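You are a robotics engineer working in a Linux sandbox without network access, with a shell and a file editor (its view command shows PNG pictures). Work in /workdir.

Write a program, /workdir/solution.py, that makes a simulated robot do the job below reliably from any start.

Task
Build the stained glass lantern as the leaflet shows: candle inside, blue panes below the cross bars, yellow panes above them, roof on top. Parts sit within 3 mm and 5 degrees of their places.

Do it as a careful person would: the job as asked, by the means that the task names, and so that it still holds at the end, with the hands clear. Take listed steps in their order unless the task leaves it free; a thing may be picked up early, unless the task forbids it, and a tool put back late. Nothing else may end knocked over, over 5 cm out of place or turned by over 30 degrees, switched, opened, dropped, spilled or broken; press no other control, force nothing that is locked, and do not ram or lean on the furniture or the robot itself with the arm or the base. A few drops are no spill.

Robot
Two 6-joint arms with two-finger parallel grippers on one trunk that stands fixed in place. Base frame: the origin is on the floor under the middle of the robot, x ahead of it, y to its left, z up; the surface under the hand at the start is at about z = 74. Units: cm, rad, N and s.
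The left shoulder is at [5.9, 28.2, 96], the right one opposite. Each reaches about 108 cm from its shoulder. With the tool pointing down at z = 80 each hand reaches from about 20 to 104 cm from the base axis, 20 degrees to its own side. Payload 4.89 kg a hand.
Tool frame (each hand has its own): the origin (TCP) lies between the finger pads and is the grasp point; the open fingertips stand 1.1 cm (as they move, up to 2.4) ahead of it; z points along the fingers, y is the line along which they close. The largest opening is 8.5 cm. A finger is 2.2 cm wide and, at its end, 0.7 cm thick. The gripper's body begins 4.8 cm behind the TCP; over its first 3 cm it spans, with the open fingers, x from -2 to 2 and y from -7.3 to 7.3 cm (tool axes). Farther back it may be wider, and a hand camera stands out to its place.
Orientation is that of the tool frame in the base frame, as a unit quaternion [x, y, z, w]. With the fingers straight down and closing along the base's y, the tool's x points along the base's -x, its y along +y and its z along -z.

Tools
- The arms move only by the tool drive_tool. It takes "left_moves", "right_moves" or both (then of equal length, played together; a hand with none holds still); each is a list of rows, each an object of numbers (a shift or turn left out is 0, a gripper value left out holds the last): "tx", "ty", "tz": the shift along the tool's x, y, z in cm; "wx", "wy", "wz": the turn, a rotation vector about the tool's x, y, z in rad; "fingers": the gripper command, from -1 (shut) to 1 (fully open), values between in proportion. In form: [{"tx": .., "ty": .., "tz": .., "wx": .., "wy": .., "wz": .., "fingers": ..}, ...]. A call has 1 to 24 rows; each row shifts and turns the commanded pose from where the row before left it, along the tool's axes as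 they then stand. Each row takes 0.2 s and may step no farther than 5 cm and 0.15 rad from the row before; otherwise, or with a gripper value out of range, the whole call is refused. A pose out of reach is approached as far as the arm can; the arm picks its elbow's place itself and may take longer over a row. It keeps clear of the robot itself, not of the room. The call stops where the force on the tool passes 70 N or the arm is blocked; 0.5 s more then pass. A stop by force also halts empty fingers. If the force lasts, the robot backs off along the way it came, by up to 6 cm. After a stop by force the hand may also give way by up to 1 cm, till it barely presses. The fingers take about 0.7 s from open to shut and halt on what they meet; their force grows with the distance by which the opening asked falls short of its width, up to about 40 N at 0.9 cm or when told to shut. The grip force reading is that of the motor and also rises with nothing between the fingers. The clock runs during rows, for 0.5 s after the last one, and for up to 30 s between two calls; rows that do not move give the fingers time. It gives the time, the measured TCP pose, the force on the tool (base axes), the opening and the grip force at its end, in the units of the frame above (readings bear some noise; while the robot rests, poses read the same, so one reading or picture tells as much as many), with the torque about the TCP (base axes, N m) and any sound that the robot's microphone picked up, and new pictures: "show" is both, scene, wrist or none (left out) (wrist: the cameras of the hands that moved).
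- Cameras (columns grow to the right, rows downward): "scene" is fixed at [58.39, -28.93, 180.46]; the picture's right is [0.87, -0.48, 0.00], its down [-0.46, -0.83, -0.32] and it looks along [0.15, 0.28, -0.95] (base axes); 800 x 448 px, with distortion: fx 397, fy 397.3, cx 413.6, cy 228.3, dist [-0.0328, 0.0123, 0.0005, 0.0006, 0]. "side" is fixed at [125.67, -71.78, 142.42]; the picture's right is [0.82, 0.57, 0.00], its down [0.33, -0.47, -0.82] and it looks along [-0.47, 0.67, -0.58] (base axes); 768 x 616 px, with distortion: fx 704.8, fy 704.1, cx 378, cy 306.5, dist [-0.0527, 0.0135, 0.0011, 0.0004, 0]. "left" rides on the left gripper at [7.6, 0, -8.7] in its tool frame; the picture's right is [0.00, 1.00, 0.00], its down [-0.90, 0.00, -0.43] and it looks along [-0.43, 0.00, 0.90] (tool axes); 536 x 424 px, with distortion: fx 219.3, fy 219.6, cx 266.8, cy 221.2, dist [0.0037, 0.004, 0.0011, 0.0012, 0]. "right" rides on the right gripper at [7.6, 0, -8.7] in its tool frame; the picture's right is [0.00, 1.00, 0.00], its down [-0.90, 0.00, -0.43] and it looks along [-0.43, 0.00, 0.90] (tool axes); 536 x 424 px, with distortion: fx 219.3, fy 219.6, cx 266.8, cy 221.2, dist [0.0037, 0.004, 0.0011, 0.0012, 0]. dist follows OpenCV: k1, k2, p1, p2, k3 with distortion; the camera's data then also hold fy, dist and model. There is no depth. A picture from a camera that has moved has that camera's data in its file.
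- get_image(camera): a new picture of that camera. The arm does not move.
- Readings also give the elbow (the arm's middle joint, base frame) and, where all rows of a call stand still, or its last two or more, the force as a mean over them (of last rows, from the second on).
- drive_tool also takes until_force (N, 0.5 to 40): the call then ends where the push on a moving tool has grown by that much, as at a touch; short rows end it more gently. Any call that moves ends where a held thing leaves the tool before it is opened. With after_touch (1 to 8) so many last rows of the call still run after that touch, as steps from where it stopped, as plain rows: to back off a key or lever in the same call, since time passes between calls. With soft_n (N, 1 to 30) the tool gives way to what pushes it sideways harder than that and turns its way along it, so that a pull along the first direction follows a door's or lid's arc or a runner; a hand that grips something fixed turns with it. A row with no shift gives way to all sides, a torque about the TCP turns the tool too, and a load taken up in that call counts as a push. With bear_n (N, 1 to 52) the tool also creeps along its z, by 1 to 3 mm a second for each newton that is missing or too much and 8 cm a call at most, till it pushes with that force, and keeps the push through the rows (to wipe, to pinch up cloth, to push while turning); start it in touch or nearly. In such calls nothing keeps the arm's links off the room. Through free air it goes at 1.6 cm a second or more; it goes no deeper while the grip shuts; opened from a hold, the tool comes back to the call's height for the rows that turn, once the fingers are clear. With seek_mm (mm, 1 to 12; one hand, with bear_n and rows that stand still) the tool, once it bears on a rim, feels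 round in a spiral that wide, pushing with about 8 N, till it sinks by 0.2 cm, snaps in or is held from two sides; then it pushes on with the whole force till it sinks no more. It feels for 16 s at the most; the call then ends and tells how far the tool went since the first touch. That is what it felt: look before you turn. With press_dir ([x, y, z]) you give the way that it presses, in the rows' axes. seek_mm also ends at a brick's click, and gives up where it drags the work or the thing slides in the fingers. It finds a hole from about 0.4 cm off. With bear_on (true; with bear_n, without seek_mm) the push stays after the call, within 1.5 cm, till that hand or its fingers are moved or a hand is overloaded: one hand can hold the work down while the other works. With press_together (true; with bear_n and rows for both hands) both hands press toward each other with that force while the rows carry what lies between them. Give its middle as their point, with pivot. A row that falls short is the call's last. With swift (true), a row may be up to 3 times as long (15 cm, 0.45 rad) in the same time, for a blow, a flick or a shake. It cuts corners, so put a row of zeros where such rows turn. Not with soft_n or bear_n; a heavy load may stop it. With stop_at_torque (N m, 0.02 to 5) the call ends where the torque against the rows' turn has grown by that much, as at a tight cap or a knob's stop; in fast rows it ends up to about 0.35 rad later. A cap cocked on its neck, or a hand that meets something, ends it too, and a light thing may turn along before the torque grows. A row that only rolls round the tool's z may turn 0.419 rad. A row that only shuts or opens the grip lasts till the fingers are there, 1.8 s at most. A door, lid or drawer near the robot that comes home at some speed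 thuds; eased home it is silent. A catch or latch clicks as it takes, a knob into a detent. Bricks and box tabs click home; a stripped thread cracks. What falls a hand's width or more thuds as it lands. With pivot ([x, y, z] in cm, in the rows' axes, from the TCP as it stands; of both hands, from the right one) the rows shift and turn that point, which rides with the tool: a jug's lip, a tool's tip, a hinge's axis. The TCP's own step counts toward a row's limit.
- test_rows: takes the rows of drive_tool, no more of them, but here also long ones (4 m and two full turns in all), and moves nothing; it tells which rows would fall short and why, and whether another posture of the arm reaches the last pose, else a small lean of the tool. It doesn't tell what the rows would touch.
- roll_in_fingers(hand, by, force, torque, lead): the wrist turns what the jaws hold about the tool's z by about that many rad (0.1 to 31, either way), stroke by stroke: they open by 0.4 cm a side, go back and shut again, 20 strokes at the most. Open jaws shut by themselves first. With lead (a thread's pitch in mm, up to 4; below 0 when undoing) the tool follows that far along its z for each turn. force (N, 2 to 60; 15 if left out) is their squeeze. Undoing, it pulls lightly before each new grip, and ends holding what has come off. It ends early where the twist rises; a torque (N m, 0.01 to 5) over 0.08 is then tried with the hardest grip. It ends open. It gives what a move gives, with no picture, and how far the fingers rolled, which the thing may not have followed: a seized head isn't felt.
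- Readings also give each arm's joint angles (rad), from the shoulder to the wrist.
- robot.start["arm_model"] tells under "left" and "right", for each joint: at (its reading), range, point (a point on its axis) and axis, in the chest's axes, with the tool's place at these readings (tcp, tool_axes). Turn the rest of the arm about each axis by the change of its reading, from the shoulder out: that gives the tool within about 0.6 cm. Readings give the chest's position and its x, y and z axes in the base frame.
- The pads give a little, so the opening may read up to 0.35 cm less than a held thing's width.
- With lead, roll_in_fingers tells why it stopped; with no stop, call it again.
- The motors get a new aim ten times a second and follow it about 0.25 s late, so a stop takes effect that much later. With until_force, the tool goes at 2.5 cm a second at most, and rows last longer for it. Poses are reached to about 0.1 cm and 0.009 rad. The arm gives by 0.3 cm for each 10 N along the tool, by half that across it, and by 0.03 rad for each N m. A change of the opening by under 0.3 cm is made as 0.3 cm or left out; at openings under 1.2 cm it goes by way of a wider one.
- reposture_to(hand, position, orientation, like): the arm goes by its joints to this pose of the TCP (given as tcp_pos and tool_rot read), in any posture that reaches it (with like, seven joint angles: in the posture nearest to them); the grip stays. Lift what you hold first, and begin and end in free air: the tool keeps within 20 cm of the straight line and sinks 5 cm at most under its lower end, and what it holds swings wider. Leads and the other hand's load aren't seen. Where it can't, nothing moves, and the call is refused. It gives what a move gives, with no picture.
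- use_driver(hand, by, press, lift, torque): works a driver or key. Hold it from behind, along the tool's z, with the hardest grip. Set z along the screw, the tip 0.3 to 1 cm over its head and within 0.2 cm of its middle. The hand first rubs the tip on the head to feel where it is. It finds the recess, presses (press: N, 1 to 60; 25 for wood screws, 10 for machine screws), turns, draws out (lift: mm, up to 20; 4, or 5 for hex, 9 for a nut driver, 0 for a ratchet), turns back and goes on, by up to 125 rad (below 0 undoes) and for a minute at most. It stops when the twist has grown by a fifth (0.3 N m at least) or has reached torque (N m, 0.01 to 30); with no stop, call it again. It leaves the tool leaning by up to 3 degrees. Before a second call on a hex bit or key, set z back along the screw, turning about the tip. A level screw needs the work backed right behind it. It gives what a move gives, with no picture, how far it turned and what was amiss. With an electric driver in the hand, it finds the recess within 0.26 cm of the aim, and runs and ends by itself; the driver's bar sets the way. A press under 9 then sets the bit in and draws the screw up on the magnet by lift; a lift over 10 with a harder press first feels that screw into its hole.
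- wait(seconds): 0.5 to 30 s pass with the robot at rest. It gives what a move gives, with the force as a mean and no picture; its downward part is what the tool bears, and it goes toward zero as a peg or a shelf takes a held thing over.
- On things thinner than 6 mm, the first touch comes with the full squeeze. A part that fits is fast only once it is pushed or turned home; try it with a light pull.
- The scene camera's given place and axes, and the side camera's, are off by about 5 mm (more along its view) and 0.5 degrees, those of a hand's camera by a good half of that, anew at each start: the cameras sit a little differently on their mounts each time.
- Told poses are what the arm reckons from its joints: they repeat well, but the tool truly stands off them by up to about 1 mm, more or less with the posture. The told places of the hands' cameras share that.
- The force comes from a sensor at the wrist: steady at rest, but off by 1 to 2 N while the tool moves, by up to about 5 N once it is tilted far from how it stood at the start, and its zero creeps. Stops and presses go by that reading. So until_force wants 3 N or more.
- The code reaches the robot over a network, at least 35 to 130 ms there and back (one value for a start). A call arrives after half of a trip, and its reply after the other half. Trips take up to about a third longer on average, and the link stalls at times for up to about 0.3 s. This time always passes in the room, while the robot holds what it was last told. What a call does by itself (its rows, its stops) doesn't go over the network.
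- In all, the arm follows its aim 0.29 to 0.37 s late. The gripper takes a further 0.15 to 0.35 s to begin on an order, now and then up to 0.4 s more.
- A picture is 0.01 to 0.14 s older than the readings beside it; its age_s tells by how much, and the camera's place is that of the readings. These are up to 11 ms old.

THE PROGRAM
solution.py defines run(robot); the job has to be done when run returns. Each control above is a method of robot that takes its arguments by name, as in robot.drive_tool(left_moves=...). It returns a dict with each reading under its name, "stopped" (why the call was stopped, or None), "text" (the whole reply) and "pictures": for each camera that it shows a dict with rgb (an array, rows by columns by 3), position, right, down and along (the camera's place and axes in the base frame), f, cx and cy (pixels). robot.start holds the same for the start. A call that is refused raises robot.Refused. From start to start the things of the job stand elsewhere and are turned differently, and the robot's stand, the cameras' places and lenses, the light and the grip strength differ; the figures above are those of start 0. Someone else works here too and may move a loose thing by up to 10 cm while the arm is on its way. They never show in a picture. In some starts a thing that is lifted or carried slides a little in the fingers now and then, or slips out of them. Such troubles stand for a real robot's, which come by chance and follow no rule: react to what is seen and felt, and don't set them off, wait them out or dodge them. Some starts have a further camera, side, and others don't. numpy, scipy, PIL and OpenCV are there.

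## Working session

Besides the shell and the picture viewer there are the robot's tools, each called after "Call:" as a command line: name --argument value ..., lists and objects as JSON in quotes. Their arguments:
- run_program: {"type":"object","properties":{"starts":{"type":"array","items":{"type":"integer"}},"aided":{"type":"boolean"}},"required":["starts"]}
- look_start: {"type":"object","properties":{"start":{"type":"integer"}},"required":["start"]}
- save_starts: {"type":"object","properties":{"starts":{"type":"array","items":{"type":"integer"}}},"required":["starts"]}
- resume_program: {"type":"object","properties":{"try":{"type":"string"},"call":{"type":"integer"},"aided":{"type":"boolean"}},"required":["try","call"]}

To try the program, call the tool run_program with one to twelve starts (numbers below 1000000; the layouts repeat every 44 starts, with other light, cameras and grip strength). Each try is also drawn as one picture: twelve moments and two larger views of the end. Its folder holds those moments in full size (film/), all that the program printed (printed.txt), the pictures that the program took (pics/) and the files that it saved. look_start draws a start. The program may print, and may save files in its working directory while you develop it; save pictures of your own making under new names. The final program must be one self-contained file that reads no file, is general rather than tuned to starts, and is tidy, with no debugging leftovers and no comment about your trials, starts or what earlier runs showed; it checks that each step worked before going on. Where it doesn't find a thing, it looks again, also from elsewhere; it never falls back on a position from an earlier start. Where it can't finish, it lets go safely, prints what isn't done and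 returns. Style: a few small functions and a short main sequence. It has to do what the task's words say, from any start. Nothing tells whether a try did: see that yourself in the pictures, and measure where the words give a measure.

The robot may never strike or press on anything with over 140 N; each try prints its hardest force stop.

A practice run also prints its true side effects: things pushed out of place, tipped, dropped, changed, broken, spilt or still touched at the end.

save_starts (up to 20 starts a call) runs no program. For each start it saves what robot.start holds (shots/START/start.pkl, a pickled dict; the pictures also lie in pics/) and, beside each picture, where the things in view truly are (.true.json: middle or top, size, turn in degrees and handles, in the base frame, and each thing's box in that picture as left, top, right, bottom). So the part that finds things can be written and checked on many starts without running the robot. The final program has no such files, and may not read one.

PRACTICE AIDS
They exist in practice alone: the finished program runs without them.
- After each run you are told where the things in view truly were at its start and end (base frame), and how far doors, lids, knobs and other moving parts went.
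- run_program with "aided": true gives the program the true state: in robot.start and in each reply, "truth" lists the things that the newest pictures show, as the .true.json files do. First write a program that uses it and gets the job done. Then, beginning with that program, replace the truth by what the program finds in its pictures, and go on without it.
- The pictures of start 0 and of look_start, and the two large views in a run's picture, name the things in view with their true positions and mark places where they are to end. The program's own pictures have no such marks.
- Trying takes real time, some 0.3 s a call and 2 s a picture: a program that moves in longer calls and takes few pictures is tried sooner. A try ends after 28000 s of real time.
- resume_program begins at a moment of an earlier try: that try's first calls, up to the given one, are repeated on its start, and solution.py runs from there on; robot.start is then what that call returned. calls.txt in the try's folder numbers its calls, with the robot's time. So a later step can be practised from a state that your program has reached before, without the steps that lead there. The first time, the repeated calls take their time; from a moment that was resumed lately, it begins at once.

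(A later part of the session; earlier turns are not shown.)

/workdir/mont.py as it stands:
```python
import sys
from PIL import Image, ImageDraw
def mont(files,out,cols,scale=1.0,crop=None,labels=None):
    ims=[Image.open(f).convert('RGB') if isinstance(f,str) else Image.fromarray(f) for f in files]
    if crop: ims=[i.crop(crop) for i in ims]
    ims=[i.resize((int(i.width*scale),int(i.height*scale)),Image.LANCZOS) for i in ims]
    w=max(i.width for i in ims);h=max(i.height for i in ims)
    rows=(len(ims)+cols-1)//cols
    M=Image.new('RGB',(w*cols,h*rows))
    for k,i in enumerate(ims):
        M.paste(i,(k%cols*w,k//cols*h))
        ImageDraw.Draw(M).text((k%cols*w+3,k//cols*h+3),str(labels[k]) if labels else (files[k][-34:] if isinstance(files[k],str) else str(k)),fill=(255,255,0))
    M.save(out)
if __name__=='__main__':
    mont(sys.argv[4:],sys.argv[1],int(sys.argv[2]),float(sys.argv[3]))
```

View /tmp/a.png

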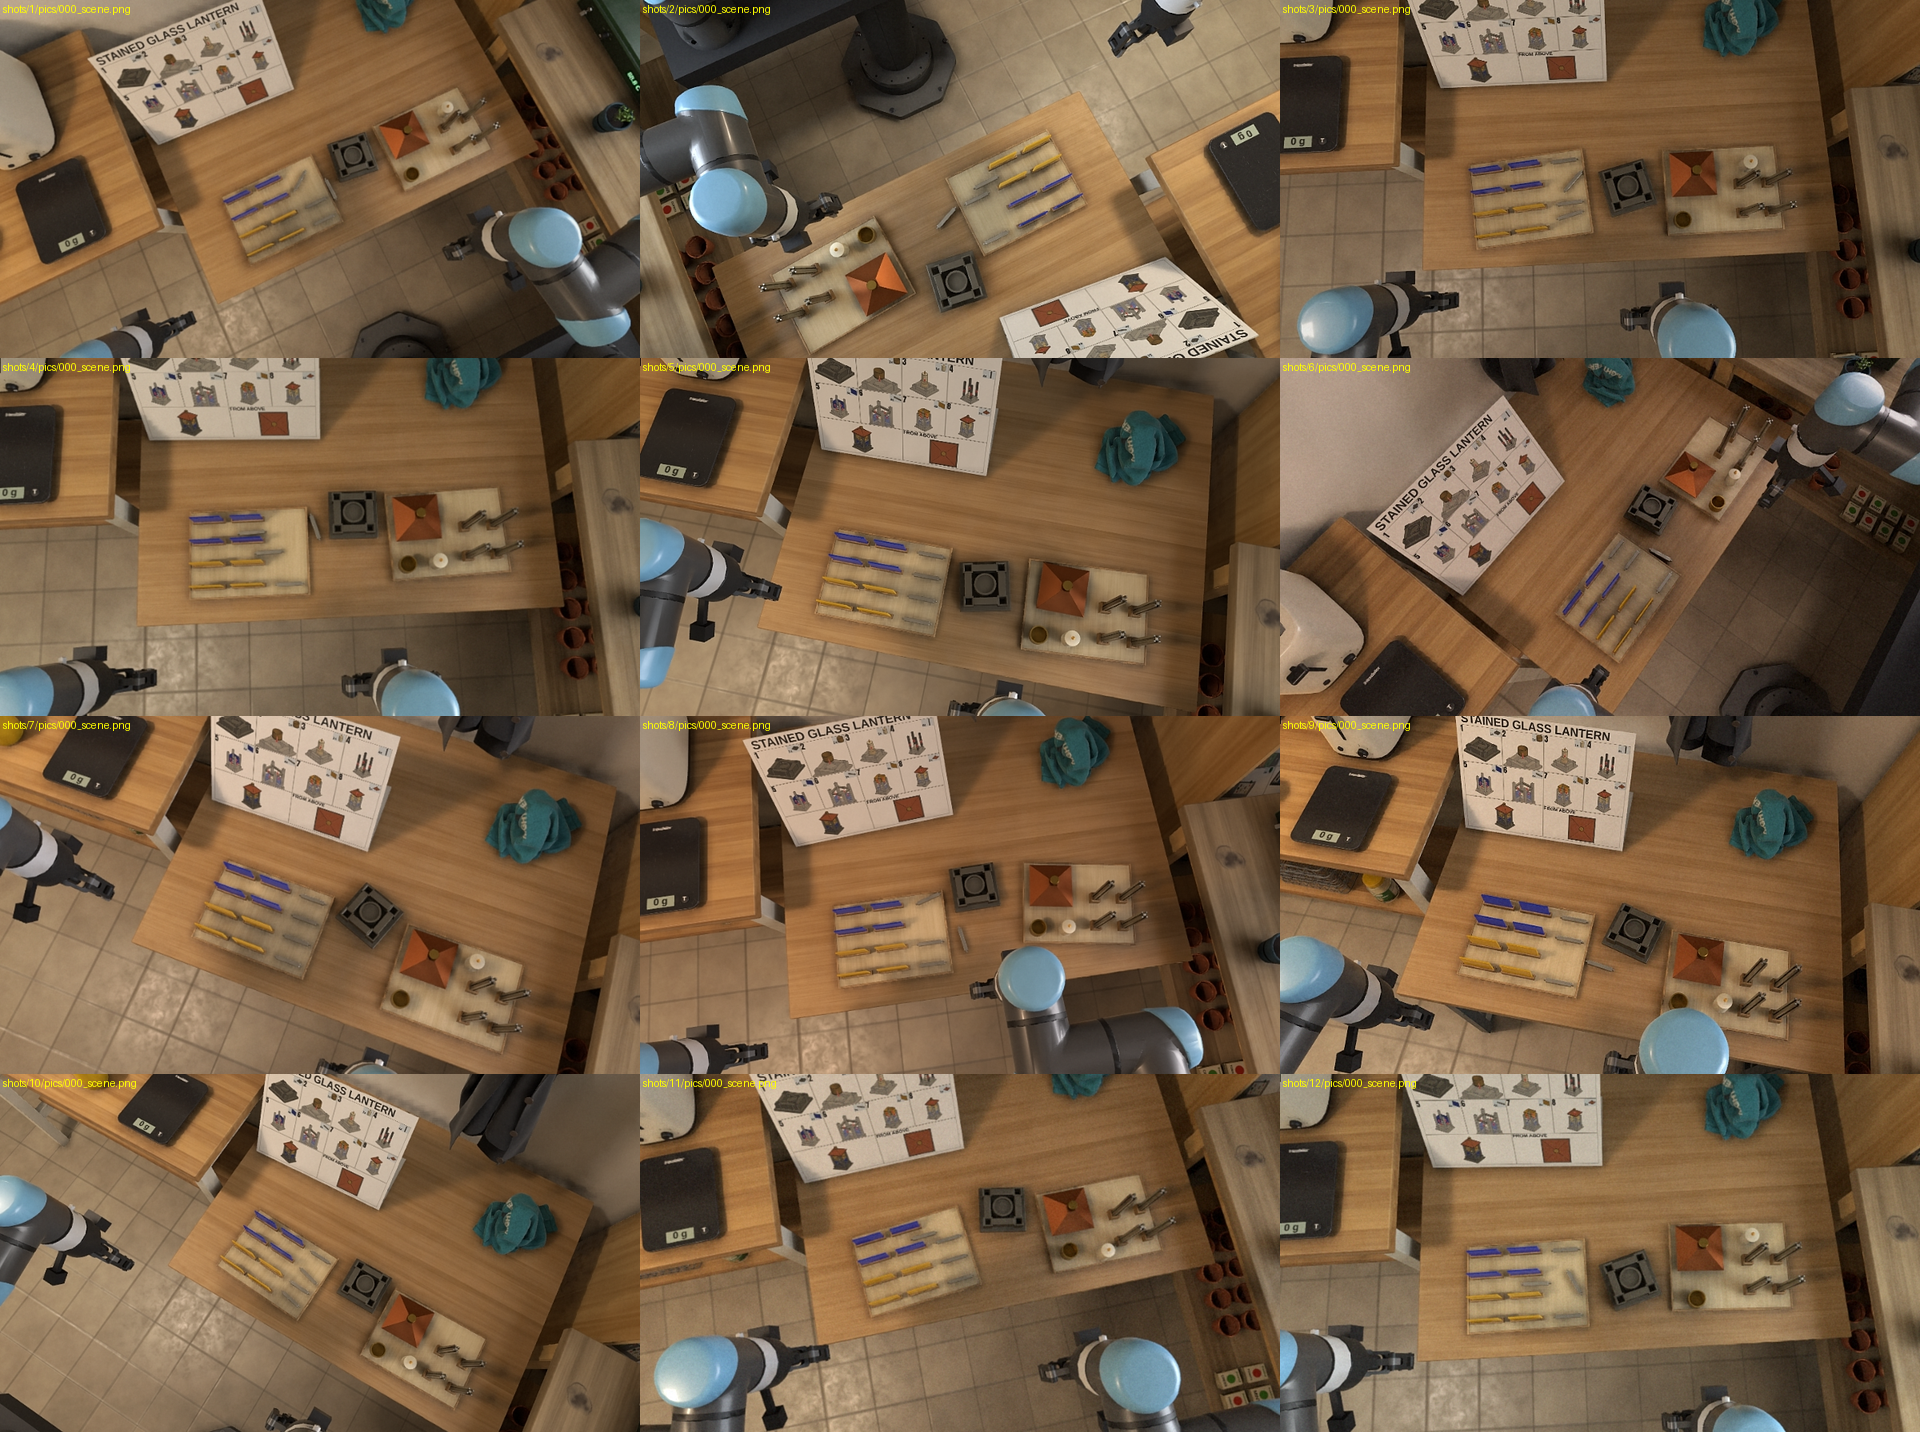

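View /tmp/b.png

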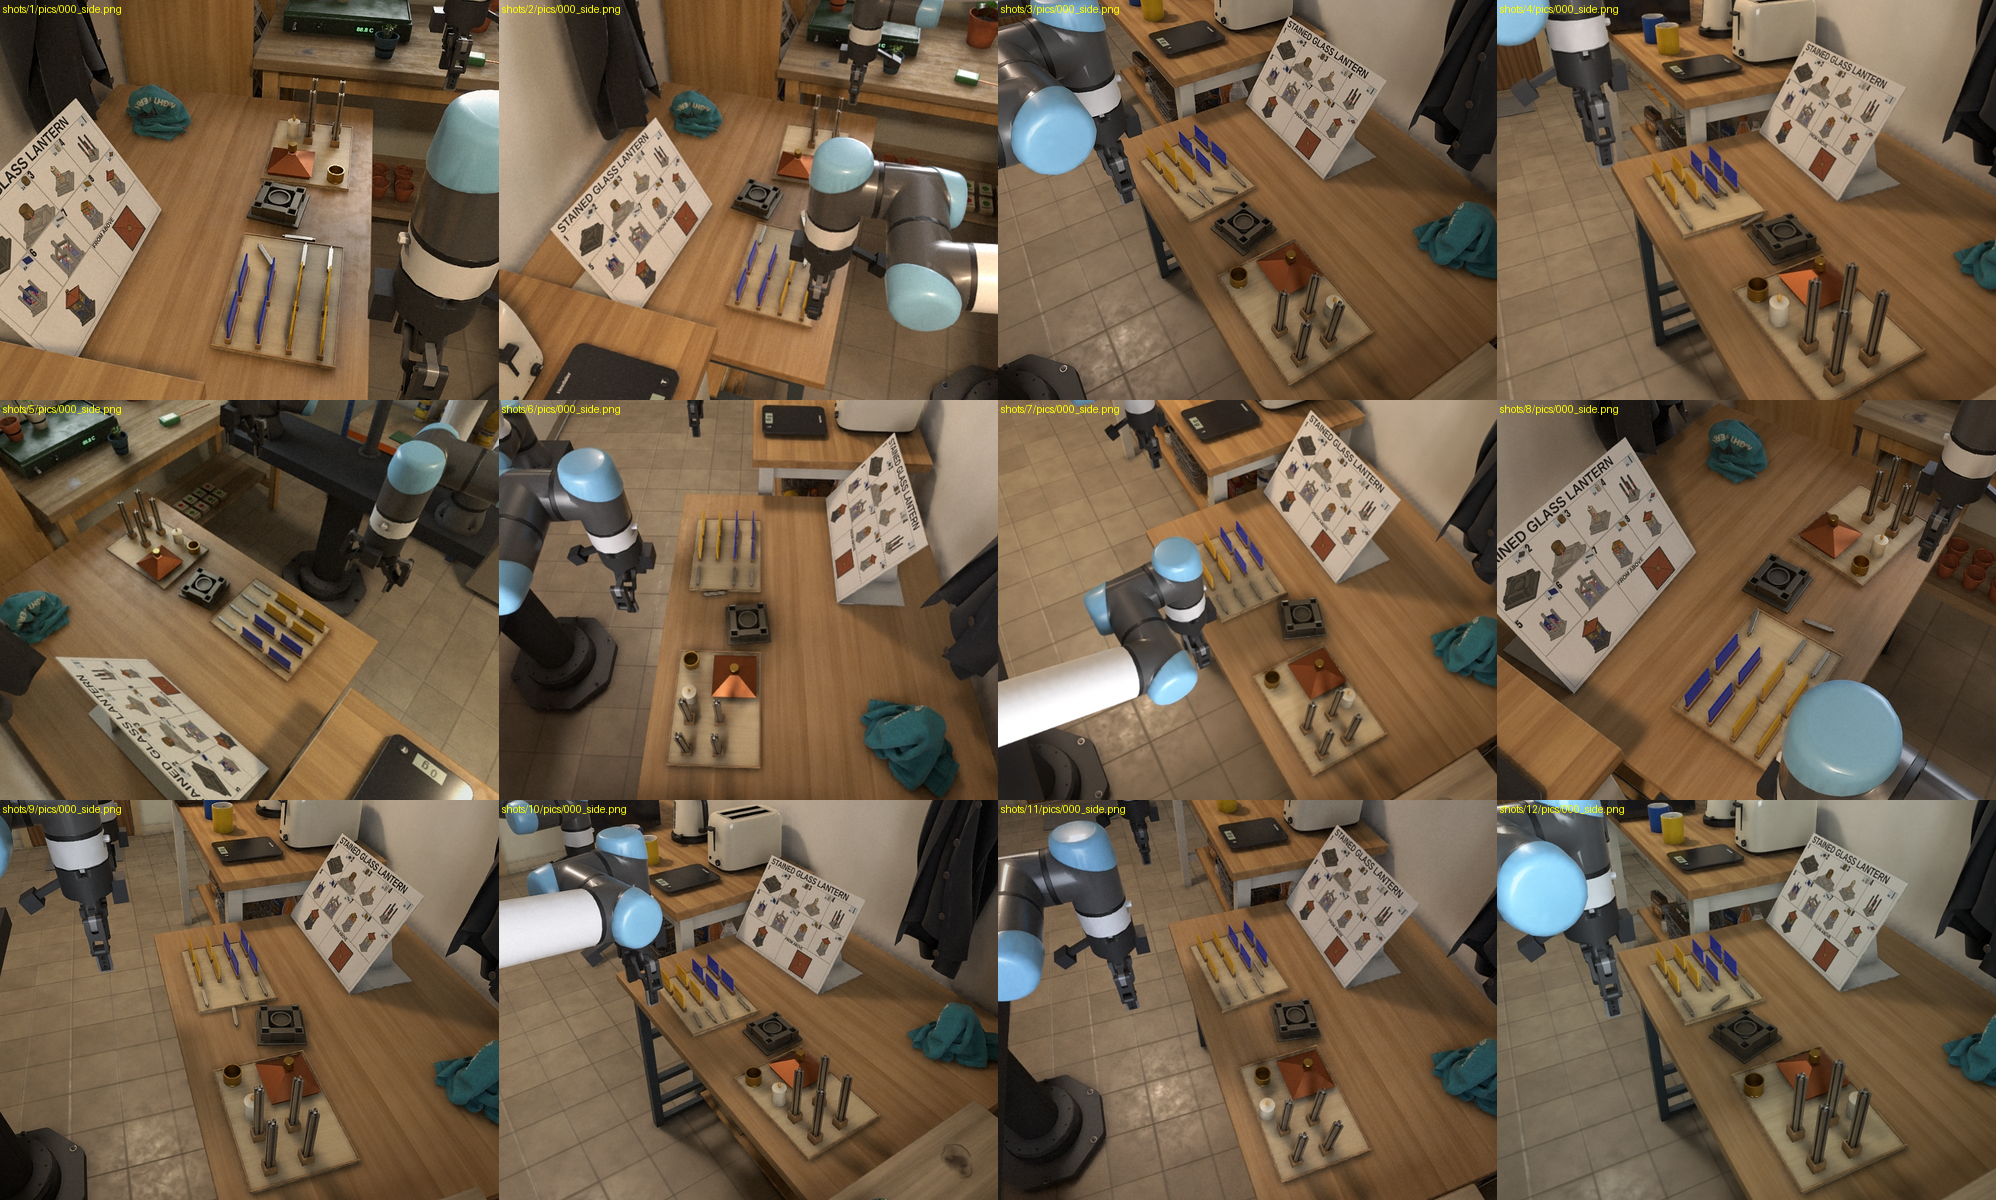

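```bash
mkdir -p /workdir/dev && cd /workdir/dev && cat > lib0.py <<'E'
import numpy as np, cv2, pickle, time
from scipy.spatial.transform import Rotation as Rot
DOWN=np.diag([-1.,1,-1])
def rz(a): return Rot.from_rotvec([0,0,a]).as_matrix()
def down(yaw=0,tilt=0):
    return rz(np.radians(yaw))@DOWN@Rot.from_rotvec([0,np.radians(tilt),0]).as_matrix()
CAM_P=np.array([7.6,0,-8.7]); CAM_A=np.array([-0.429,0,0.9033])
LOG=[]
class Arm:
    def __init__(s,robot,side):
        s.r=robot; s.side=side; s.up(robot.start)
    def up(s,rep):
        s.rep=rep; s.p=np.array(rep[s.side+'_tcp_pos'],float); s.R=Rot.from_quat(rep[s.side+'_tool_rot']).as_matrix()
        s.w=rep[s.side+'_width']; s.f=np.array(rep[s.side+'_wrist_force']); s.q=np.array(rep[s.side+'_joint angles'])
        return rep
    def rows(s,p,R,step=4.5,p0=None,R0=None):
        p0=s.p if p0 is None else p0; R0=s.R if R0 is None else R0
        rv=Rot.from_matrix(R0.T@R).as_rotvec()
        n=int(max(1,np.ceil(np.linalg.norm(p-p0)/step),np.ceil(np.linalg.norm(rv)/0.14)))
        out=[]
        for i in range(n):
            Ri=R0@Rot.from_rotvec(rv*i/n).as_matrix(); d=Ri.T@(p-p0)/n
            out.append(dict(zip(['tx','ty','tz','wx','wy','wz'],map(float,[*d,*(rv/n)]))))
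        return out
    def drive(s,rows,**k):
        for i in range(0,len(rows),24):
            rep=s.up(s.r.drive_tool(**{s.side+'_moves':rows[i:i+24]},**k))
            if rep['stopped']: print('STOP',rep['stopped']); break
        return rep
    def go(s,p,R=None,step=4.5,**k):
        p=np.array(p,float); R=s.R if R is None else R
        rep=s.drive(s.rows(p,R,step),**k)
        print(s.side,'t',rep['t'],'err',np.round(s.p-p,3),np.round(Rot.from_matrix(s.R@R.T).as_rotvec(),4),'F',s.f,'w',s.w,'q',s.q)
        return rep
    def grip(s,w,**k):
        rep=s.drive([{'fingers':float(np.clip(2*w/8.5-1,-1,1))}],**k)
        print(s.side,'grip',w,'->',s.w,rep[s.side+'_grasp_force'],'t',rep['t'],'F',s.f)
        return rep
    def pic(s,tag=''):
        rep=s.r.get_image(camera=s.side)
        pc=rep['pictures'][s.side]
        LOG.append(dict(tag=tag,side=s.side,pic=pc,p=s.p.copy(),R=s.R.copy(),w=s.w,truth=rep.get('truth')))
        return pc
    def view(s,target,dist,R,tag=''):
        p=np.array(target,float)-R@(CAM_P+dist*CAM_A)
        s.go(p,R); return s.pic(tag)
def dump(): pickle.dump(LOG,open('log.pkl','wb'))
E
cat > e1.py <<'E'
def run(robot):
    L,R=Arm(robot,'left'),Arm(robot,'right')
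    t0=time.time()
    foot=[88.4,-12.3,77.2]
    R.view(foot,24,down(0,0),'foot')
    print(R.rep['text'])
    print(robot.get_image(camera='right').keys())
    R.view(foot,15,down(0,0),'foot')
    R.view(foot,15,down(0,25),'foot')
    R.view(foot,15,down(0,-20),'foot')
    R.view(foot,15,down(90,0),'foot')
    R.view(foot,15,down(45,0),'foot')
    R.go([85,-15,100],down(0))
    R.view([79.1,-38.4,89.6],15,down(0,0),'post')
    R.view([79.1,-38.4,89.6],15,down(0,25),'post')
    R.go([77,-42,100],down(0))
    R.go([80,-25,100],down(0))
    R.view([82,-27,78],18,down(0,0),'roof')
    R.view([70.8,-24.1,77],17,down(0,0),'sleeve')
    R.go([70,-30,105],down(0))
    L.go([80,10,100],down(0))
    L.view([80,2,75],17,down(0,0),'bars')
    L.view([80,2,75],17,down(-90,0),'bars')
    L.view([77,17,78],20,down(-90,0),'panes')
    L.view([77,17,78],20,down(0,0),'panes')
    L.go([85,10,100],down(0))
    L.go([95,10,100],down(0,-25)); L.pic('leaflet')
    dump()
    print('real',time.time()-t0)
E
cat lib0.py e1.py > ../solution.py
```

```text
(no output)
```

Call:
run_program --starts '[0]' --aided true

```text
start 0: the program ran to its end; ended at 44 s after 37 calls; force stops 0; side effects: none; picture: runs/003_start0/film.png
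truly, at the start (base frame, cm): lantern foot middle [88.4, -12.3, 75.6], turned 85.0 degrees; candle sleeve middle [70.8, -24.1, 76.0], turned -89.0 degrees; battery candle middle [72.1, -33.9, 77.8], turned 177.0 degrees; corner post middle [79.1, -38.4, 82.1], turned -89.0 degrees; lantern pane middle [84.8, 21.7, 77.3], turned -90.0 degrees; lantern pane middle [74.4, 21.7, 77.3], turned -90.0 degrees; cross bar middle [84.8, 3.1, 75.1], turned -90.0 degrees; corner post middle [79.2, -45.2, 82.1], turned -89.0 degrees; lantern pane middle [84.8, 12.5, 77.3], turned -90.0 degrees; lantern pane middle [74.4, 12.5, 77.3], turned -90.0 degrees; cross bar middle [77.3, 4.7, 75.1], turned 41.0 degrees; corner post middle [72.1, -38.6, 82.1], turned -89.0 degrees; lantern pane middle [79.6, 21.7, 77.3], turned -90.0 degrees; lantern pane middle [69.2, 21.7, 77.3], turned -90.0 degrees; cross bar middle [82.4, -2.7, 74.5], turned 9.0 degrees; corner post middle [72.2, -45.4, 82.1], turned -89.0 degrees
truly, at the end (base frame, cm): lantern foot middle [88.4, -12.3, 75.6], turned 85.0 degrees; candle sleeve middle [70.8, -24.1, 76.0], turned -89.0 degrees; battery candle middle [72.1, -33.9, 77.8], turned 177.0 degrees; corner post middle [79.1, -38.4, 82.1], turned -89.0 degrees; lantern pane middle [84.8, 21.7, 77.3], turned -90.0 degrees; lantern pane middle [74.4, 21.7, 77.3], turned -90.0 degrees; cross bar middle [84.8, 3.1, 75.1], turned -90.0 degrees; corner post middle [79.2, -45.2, 82.1], turned -89.0 degrees; lantern pane middle [84.8, 12.5, 77.3], turned -90.0 degrees; lantern pane middle [74.4, 12.5, 77.3], turned -90.0 degrees; cross bar middle [77.3, 4.7, 75.1], turned 41.0 degrees; corner post middle [72.1, -38.6, 82.1], turned -89.0 degrees; lantern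 pane middle [79.6, 21.7, 77.3], turned -90.0 degrees; lantern pane middle [69.2, 21.7, 77.3], turned -90.0 degrees; cross bar middle [82.4, -2.7, 74.5], turned 9.0 degrees; corner post middle [72.2, -45.4, 82.1], turned -89.0 degrees
[0.182 1.419 0.    0.037 1.34  1.548 0.182]
right t 6.1 err [-0.026 -0.04  -0.055] [0.002  0.0013 0.0003] F [-0.8 -0.4 -0.9] w 8.53 q [0.213 0.949 0.    1.131 2.423 1.641 0.201]
right t 9.2 err [0.01  0.015 0.01 ] [ 0.0014 -0.0014  0.0028] F [-0.1 -0.2  0.3] w 8.53 q [ 0.206  1.134  0.     0.635  1.772  1.569 -1.367]
right t 11.1 err [-0.034  0.056 -0.01 ] [-0.0049  0.0066 -0.004 ] F [-0.7  0.2 -0.2] w 8.53 q [ 0.201  1.169  0.     0.562  1.723  1.573 -0.581]
right t 13.0 err [-0.04 -0.08 -0.03] [ 0.    -0.004  0.   ] F [-0.3 -0.2 -0.3] w 8.53 q [0.168 0.892 0.    0.642 1.538 1.571 0.168]
right t 14.9 err [ 0.065 -0.06  -0.07 ] [ 0.004 -0.006  0.002] F [0.1 0.3 0.6] w 8.53 q [-0.134  0.646  0.     1.22   1.869  1.567 -0.138]
right t 16.5 err [-0.005 -0.03  -0.023] [0.0024 0.0051 0.0015] F [0.2 1.  0.8] w 8.53 q [-0.115  1.079  0.     0.403  1.042  1.618 -0.106]
right t 18.0 err [-0.04  0.03 -0.01] [-0.004  0.004 -0.002] F [-0.7  0.6 -0.2] w 8.53 q [-0.187  0.529  0.     1.258  1.785  1.576 -0.187]
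right t 20.3 err [ 0.04 -0.15  0.07] [0.004 0.    0.   ] F [-0.2 -0.1  0. ] w 8.53 q [0.045 0.654 0.    1.056 1.71  1.567 0.045]
right t 22.6 err [-0.008  0.19   0.071] [-0.002 -0.004  0.   ] F [ 0.  -0.1  0.3] w 8.53 q [0.024 0.794 0.    1.196 1.995 1.573 0.024]
right t 24.7 err [ 0.053 -0.07  -0.026] [ 0.    -0.004  0.   ] F [0.2 0.1 0.4] w 8.53 q [0.068 0.611 0.    1.587 2.201 1.573 0.068]
right t 26.6 err [ 0.15 -0.01 -0.07] [0.004 0.006 0.   ] F [0.  0.1 0.1] w 8.53 q [-0.023  0.368  0.     1.368  1.731  1.567 -0.023]
left t 29.1 err [0.04 0.11 0.07] [0. 0. 0.] F [ 0.9  0.2 -0.2] w 8.53 q [0.239 0.794 0.    0.815 1.609 1.571 0.239]
left t 30.9 err [-0.057  0.04  -0.096] [0.002 0.    0.   ] F [ 0.8 -0.6  0.1] w 8.53 q [0.335 1.016 0.    0.881 1.897 1.571 0.333]
left t 34.8 err [ 0.01  -0.063  0.084] [-0.      0.0028 -0.0028] F [-0.9 -0.2  0. ] w 8.53 q [ 0.34   1.016  0.     0.88   1.894  1.569 -1.232]
left t 37.2 err [ 0.    -0.16  -0.086] [-0.      0.0028 -0.0028] F [ 0.1 -0.9 -0.1] w 8.53 q [ 0.148  0.726  0.     1.274  1.998  1.571 -1.424]
left t 41.1 err [-0.03   0.13   0.004] [-0.002 -0.006  0.002] F [-0.3 -0.6 -0.3] w 8.53 q [0.161 0.705 0.    1.311 2.021 1.571 0.161]
left t 42.6 err [-0.01 -0.01  0.06] [-0.002  0.002  0.002] F [-0.8  0.2 -0.6] w 8.53 q [0.227 0.981 0.    0.473 1.45  1.569 0.229]
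left t 44.0 err [-0.02  0.04  0.05] [-0.0024  0.0007  0.0015] F [-1.  -0.8  0.4] w 8.53 q [0.227 0.997 0.    0.604 2.026 1.663 0.208]
real 132.19486236572266
```

```bash
cd /workdir; ls runs/003_start0 runs/003_start0/pics; head -40 runs/003_start0/printed.txt; cat runs/003_start0/calls.txt | cut -c1-150 | head -8; python3 mont.py /tmp/a.png 3 1.25 $(ls runs/003_start0/pics/*right.png | sed -n '2p;4,13p')
```

```text
runs/003_start0:
calls.txt
film
film.png
log.pkl
pics
printed.txt
solution.py

runs/003_start0/pics:
000_left.json
000_left.png
000_right.json
000_right.png
000_scene.json
000_scene.png
000_side.json
000_side.png
002_right.json
002_right.png
003_right.json
003_right.png
005_right.json
005_right.png
007_right.json
007_right.png
010_right.json
010_right.png
012_right.json
012_right.png
015_right.json
015_right.png
018_right.json
018_right.png
021_right.json
021_right.png
026_right.json
026_right.png
028_right.json
028_right.png
033_left.json
033_left.png
036_left.json
036_left.png
038_left.json
038_left.png
041_left.json
041_left.png
044_left.json
044_left.png
right t 1.7 err [-0.024 -0.03   0.051] [-0.002  0.002  0.   ] F [-0.1  0.3  0.7] w 8.53 q [0.199 0.977 0.    0.731 1.705 1.573 0.199]
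t: 1.7
left_tcp_pos: [67.14, 28.07, 99.8]
left_tool_rot: [0.0, 1.0, 0.0, 0.0]
left_wrist_force: [-0.5, 0.0, 0.3]
left_wrist_torque: [-0.01, -0.06, 0.0]
left_width: 8.53
left_grasp_force: 0.0
left_joint angles: [0.009, 0.337, 0.0, 1.55, 1.887, 1.571, 0.009]
left_elbow: [19.98, 41.21, 136.1]
right_tcp_pos: [85.68, -12.33, 90.23]
right_tool_rot: [0.0, 1.0, -0.001, -0.001]
right_wrist_force: [-0.1, 0.3, 0.7]
right_wrist_torque: [-0.02, -0.02, 0.02]
right_width: 8.53
right_grasp_force: 0.1
right_joint angles: [0.199, 0.977, 0.0, 0.731, 1.705, 1.573, 0.199]
right_elbow: [40.39, -34.41, 119.82]
right joints allow a turn about the tool's z of: [2.793, -3.142]
chest position: [-0.02, -0.0, 95.98]
chest axes: [[1.0, 0.0001, 0.0003], [-0.0001, 1.0, -0.0001], [-0.0003, 0.0001, 1.0]]
dict_keys(['stopped', 'text', 'taken', 'truth', 'pictures'])
right t 3.2 err [ 0.055  0.02  -0.12 ] [-0.002  0.002  0.   ] F [-0.3  0.  -0.1] w 8.53 q [0.19  1.168 0.    0.571 1.737 1.573 0.19 ]
right t 4.5 err [-1.385 -0.01   0.707] [ 0.002  -0.3202 -0.0004] F [0.1 0.3 0.5] w 8.53 q [0.182 1.419 0.    0.037 1.34  1.548 0.182]
right t 6.1 err [-0.026 -0.04  -0.055] [0.002  0.0013 0.0003] F [-0.8 -0.4 -0.9] w 8.53 q [0.213 0.949 0.    1.131 2.423 1.641 0.201]
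right t 9.2 err [0.01  0.015 0.01 ] [ 0.0014 -0.0014  0.0028] F [-0.1 -0.2  0.3] w 8.53 q [ 0.206  1.134  0.     0.635  1.772  1.569 -1.367]
right t 11.1 err [-0.034  0.056 -0.01 ] [-0.0049  0.0066 -0.004 ] F [-0.7  0.2 -0.2] w 8.53 q [ 0.201  1.169  0.     0.562  1.723  1.573 -0.581]
right t 13.0 err [-0.04 -0.08 -0.03] [ 0.    -0.004  0.   ] F [-0.3 -0.2 -0.3] w 8.53 q [0.168 0.892 0.    0.642 1.538 1.571 0.168]
right t 14.9 err [ 0.065 -0.06  -0.07 ] [ 0.004 -0.006  0.002] F [0.1 0.3 0.6] w 8.53 q [-0.134  0.646  0.     1.22   1.869  1.567 -0.138]
right t 16.5 err [-0.005 -0.03  -0.023] [0.0024 0.0051 0.0015] F [0.2 1.  0.8] w 8.53 q [-0.115  1.079  0.     0.403  1.042  1.618 -0.106]
right t 18.0 err [-0.04  0.03 -0.01] [-0.004  0.004 -0.002] F [-0.7  0.6 -0.2] w 8.53 q [-0.187  0.529  0.     1.258  1.785  1.576 -0.187]
right t 20.3 err [ 0.04 -0.15  0.07] [0.004 0.    0.   ] F [-0.2 -0.1  0. ] w 8.53 q [0.045 0.654 0.    1.056 1.71  1.567 0.045]
right t 22.6 err [-0.008  0.19   0.071] [-0.002 -0.004  0.   ] F [ 0.  -0.1  0.3] w 8.53 q [0.024 0.794 0.    1.196 1.995 1.573 0.024]
right t 24.7 err [ 0.053 -0.07  -0.026] [ 0.    -0.004  0.   ] F [0.2 0.1 0.4] w 8.53 q [0.068 0.611 0.    1.587 2.201 1.573 0.068]
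right t 26.6 err [ 0.15 -0.01 -0.07] [0.004 0.006 0.   ] F [0.  0.1 0.1] w 8.53 q [-0.023  0.368  0.     1.368  1.731  1.567 -0.023]
left t 29.1 err [0.04 0.11 0.07] [0. 0. 0.] F [ 0.9  0.2 -0.2] w 8.53 q [0.239 0.794 0.    0.815 1.609 1.571 0.239]
left t 30.9 err [-0.057  0.04  -0.096] [0.002 0.    0.   ] F [ 0.8 -0.6  0.1] w 8.53 q [0.335 1.016 0.    0.881 1.897 1.571 0.333]
left t 34.8 err [ 0.01  -0.063  0.084] [-0.      0.0028 -0.0028] F [-0.9 -0.2  0. ] w 8.53 q [ 0.34   1.016  0.     0.88   1.894  1.569 -1.232]
left t 37.2 err [ 0.    -0.16  -0.086] [-0.      0.0028 -0.0028] F [ 0.1 -0.9 -0.1] w 8.53 q [ 0.148  0.726  0.     1.274  1.998  1.571 -1.424]
left t 41.1 err [-0.03   0.13   0.004] [-0.002 -0.006  0.002] F [-0.3 -0.6 -0.3] w 8.53 q [0.161 0.705 0.    1.311 2.021 1.571 0.161]
1 1.7 s drive_tool
2 1.7 s get_image
3 1.8 s get_image
4 3.2 s drive_tool
5 3.2 s get_image
6 4.5 s drive_tool
7 4.5 s get_image
8 6.1 s drive_tool
```

View /tmp/a.png

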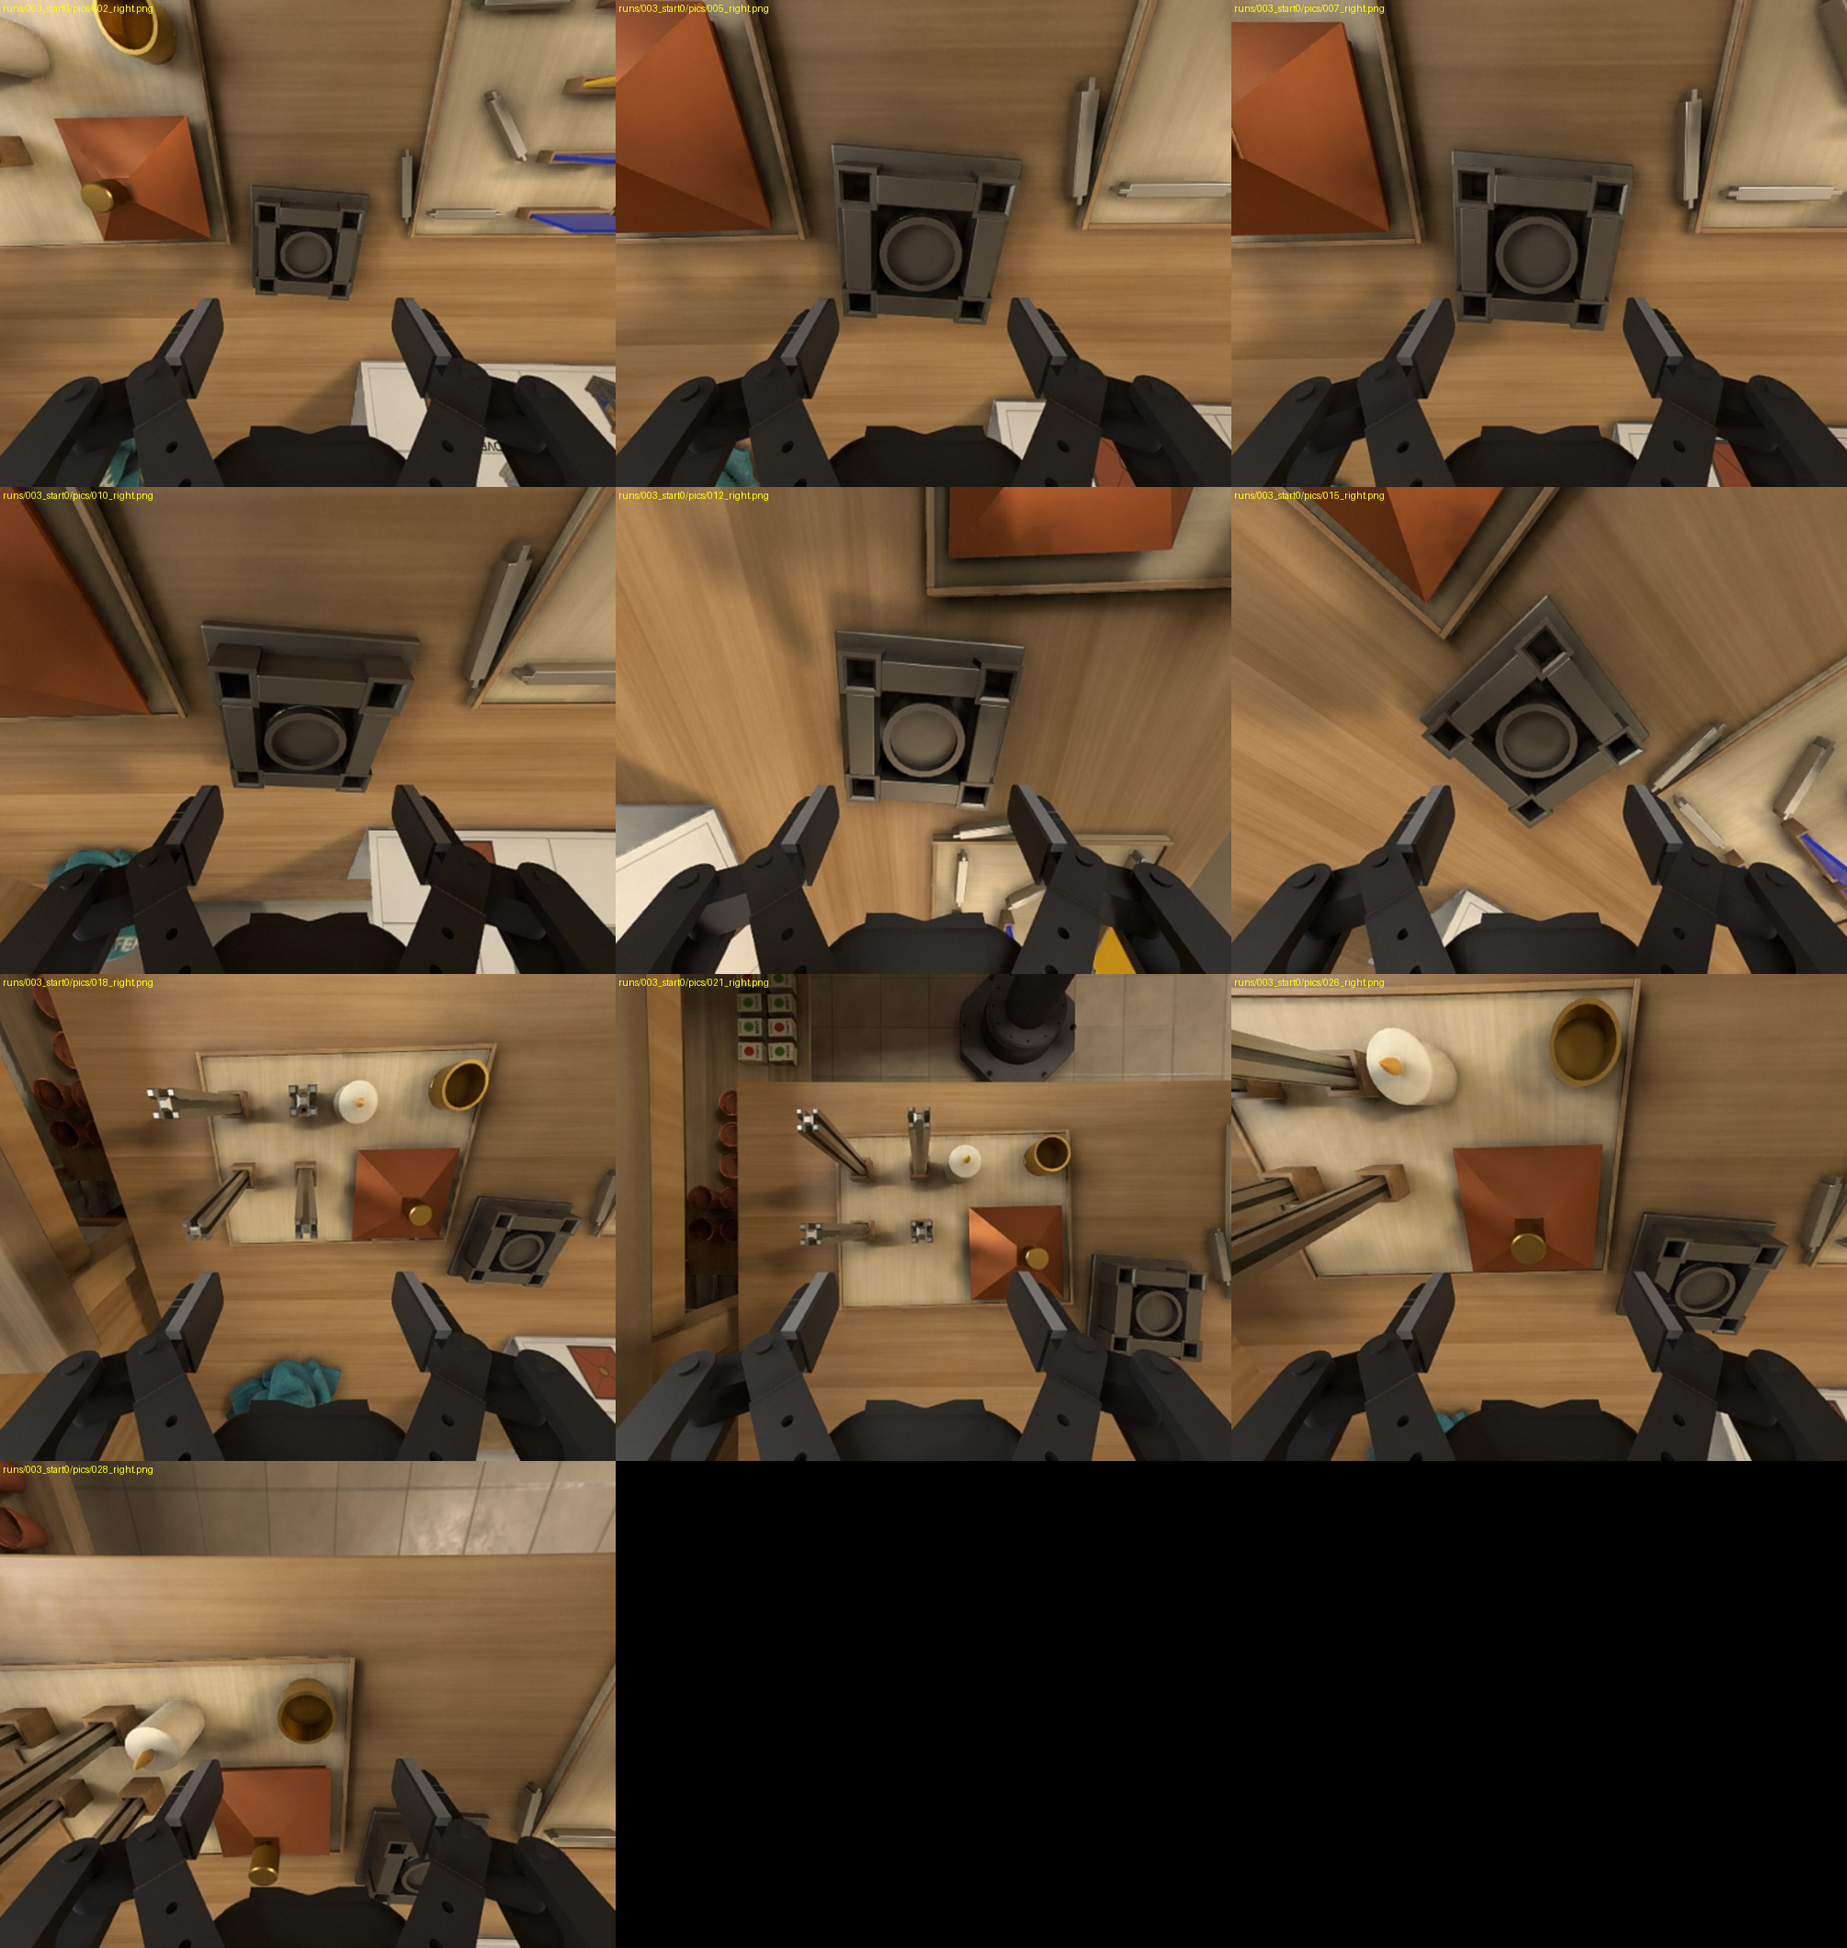

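```bash
cd /workdir; P=runs/003_start0/pics; python3 mont.py /tmp/a.png 3 1.2 $P/033_left.png $P/036_left.png $P/038_left.png $P/041_left.png $P/044_left.png; python3 -c "
from PIL import Image
P='$P/'
M=Image.new('RGB',(1800,1500))
M.paste(Image.open(P+'012_right.png').crop((180,110,370,300)).resize((900,900),Image.BICUBIC).point(lambda v:min(255,v*1.7)),(0,0))
M.paste(Image.open(P+'010_right.png').crop((170,100,380,310)).resize((900,900),Image.BICUBIC).point(lambda v:min(255,v*1.7)),(900,0))
M.paste(Image.open(P+'018_right.png').crop((120,85,300,145)).resize((1800,600),Image.BICUBIC),(0,900))
M.save('/tmp/b.png')"
```

```text
(no output)
```

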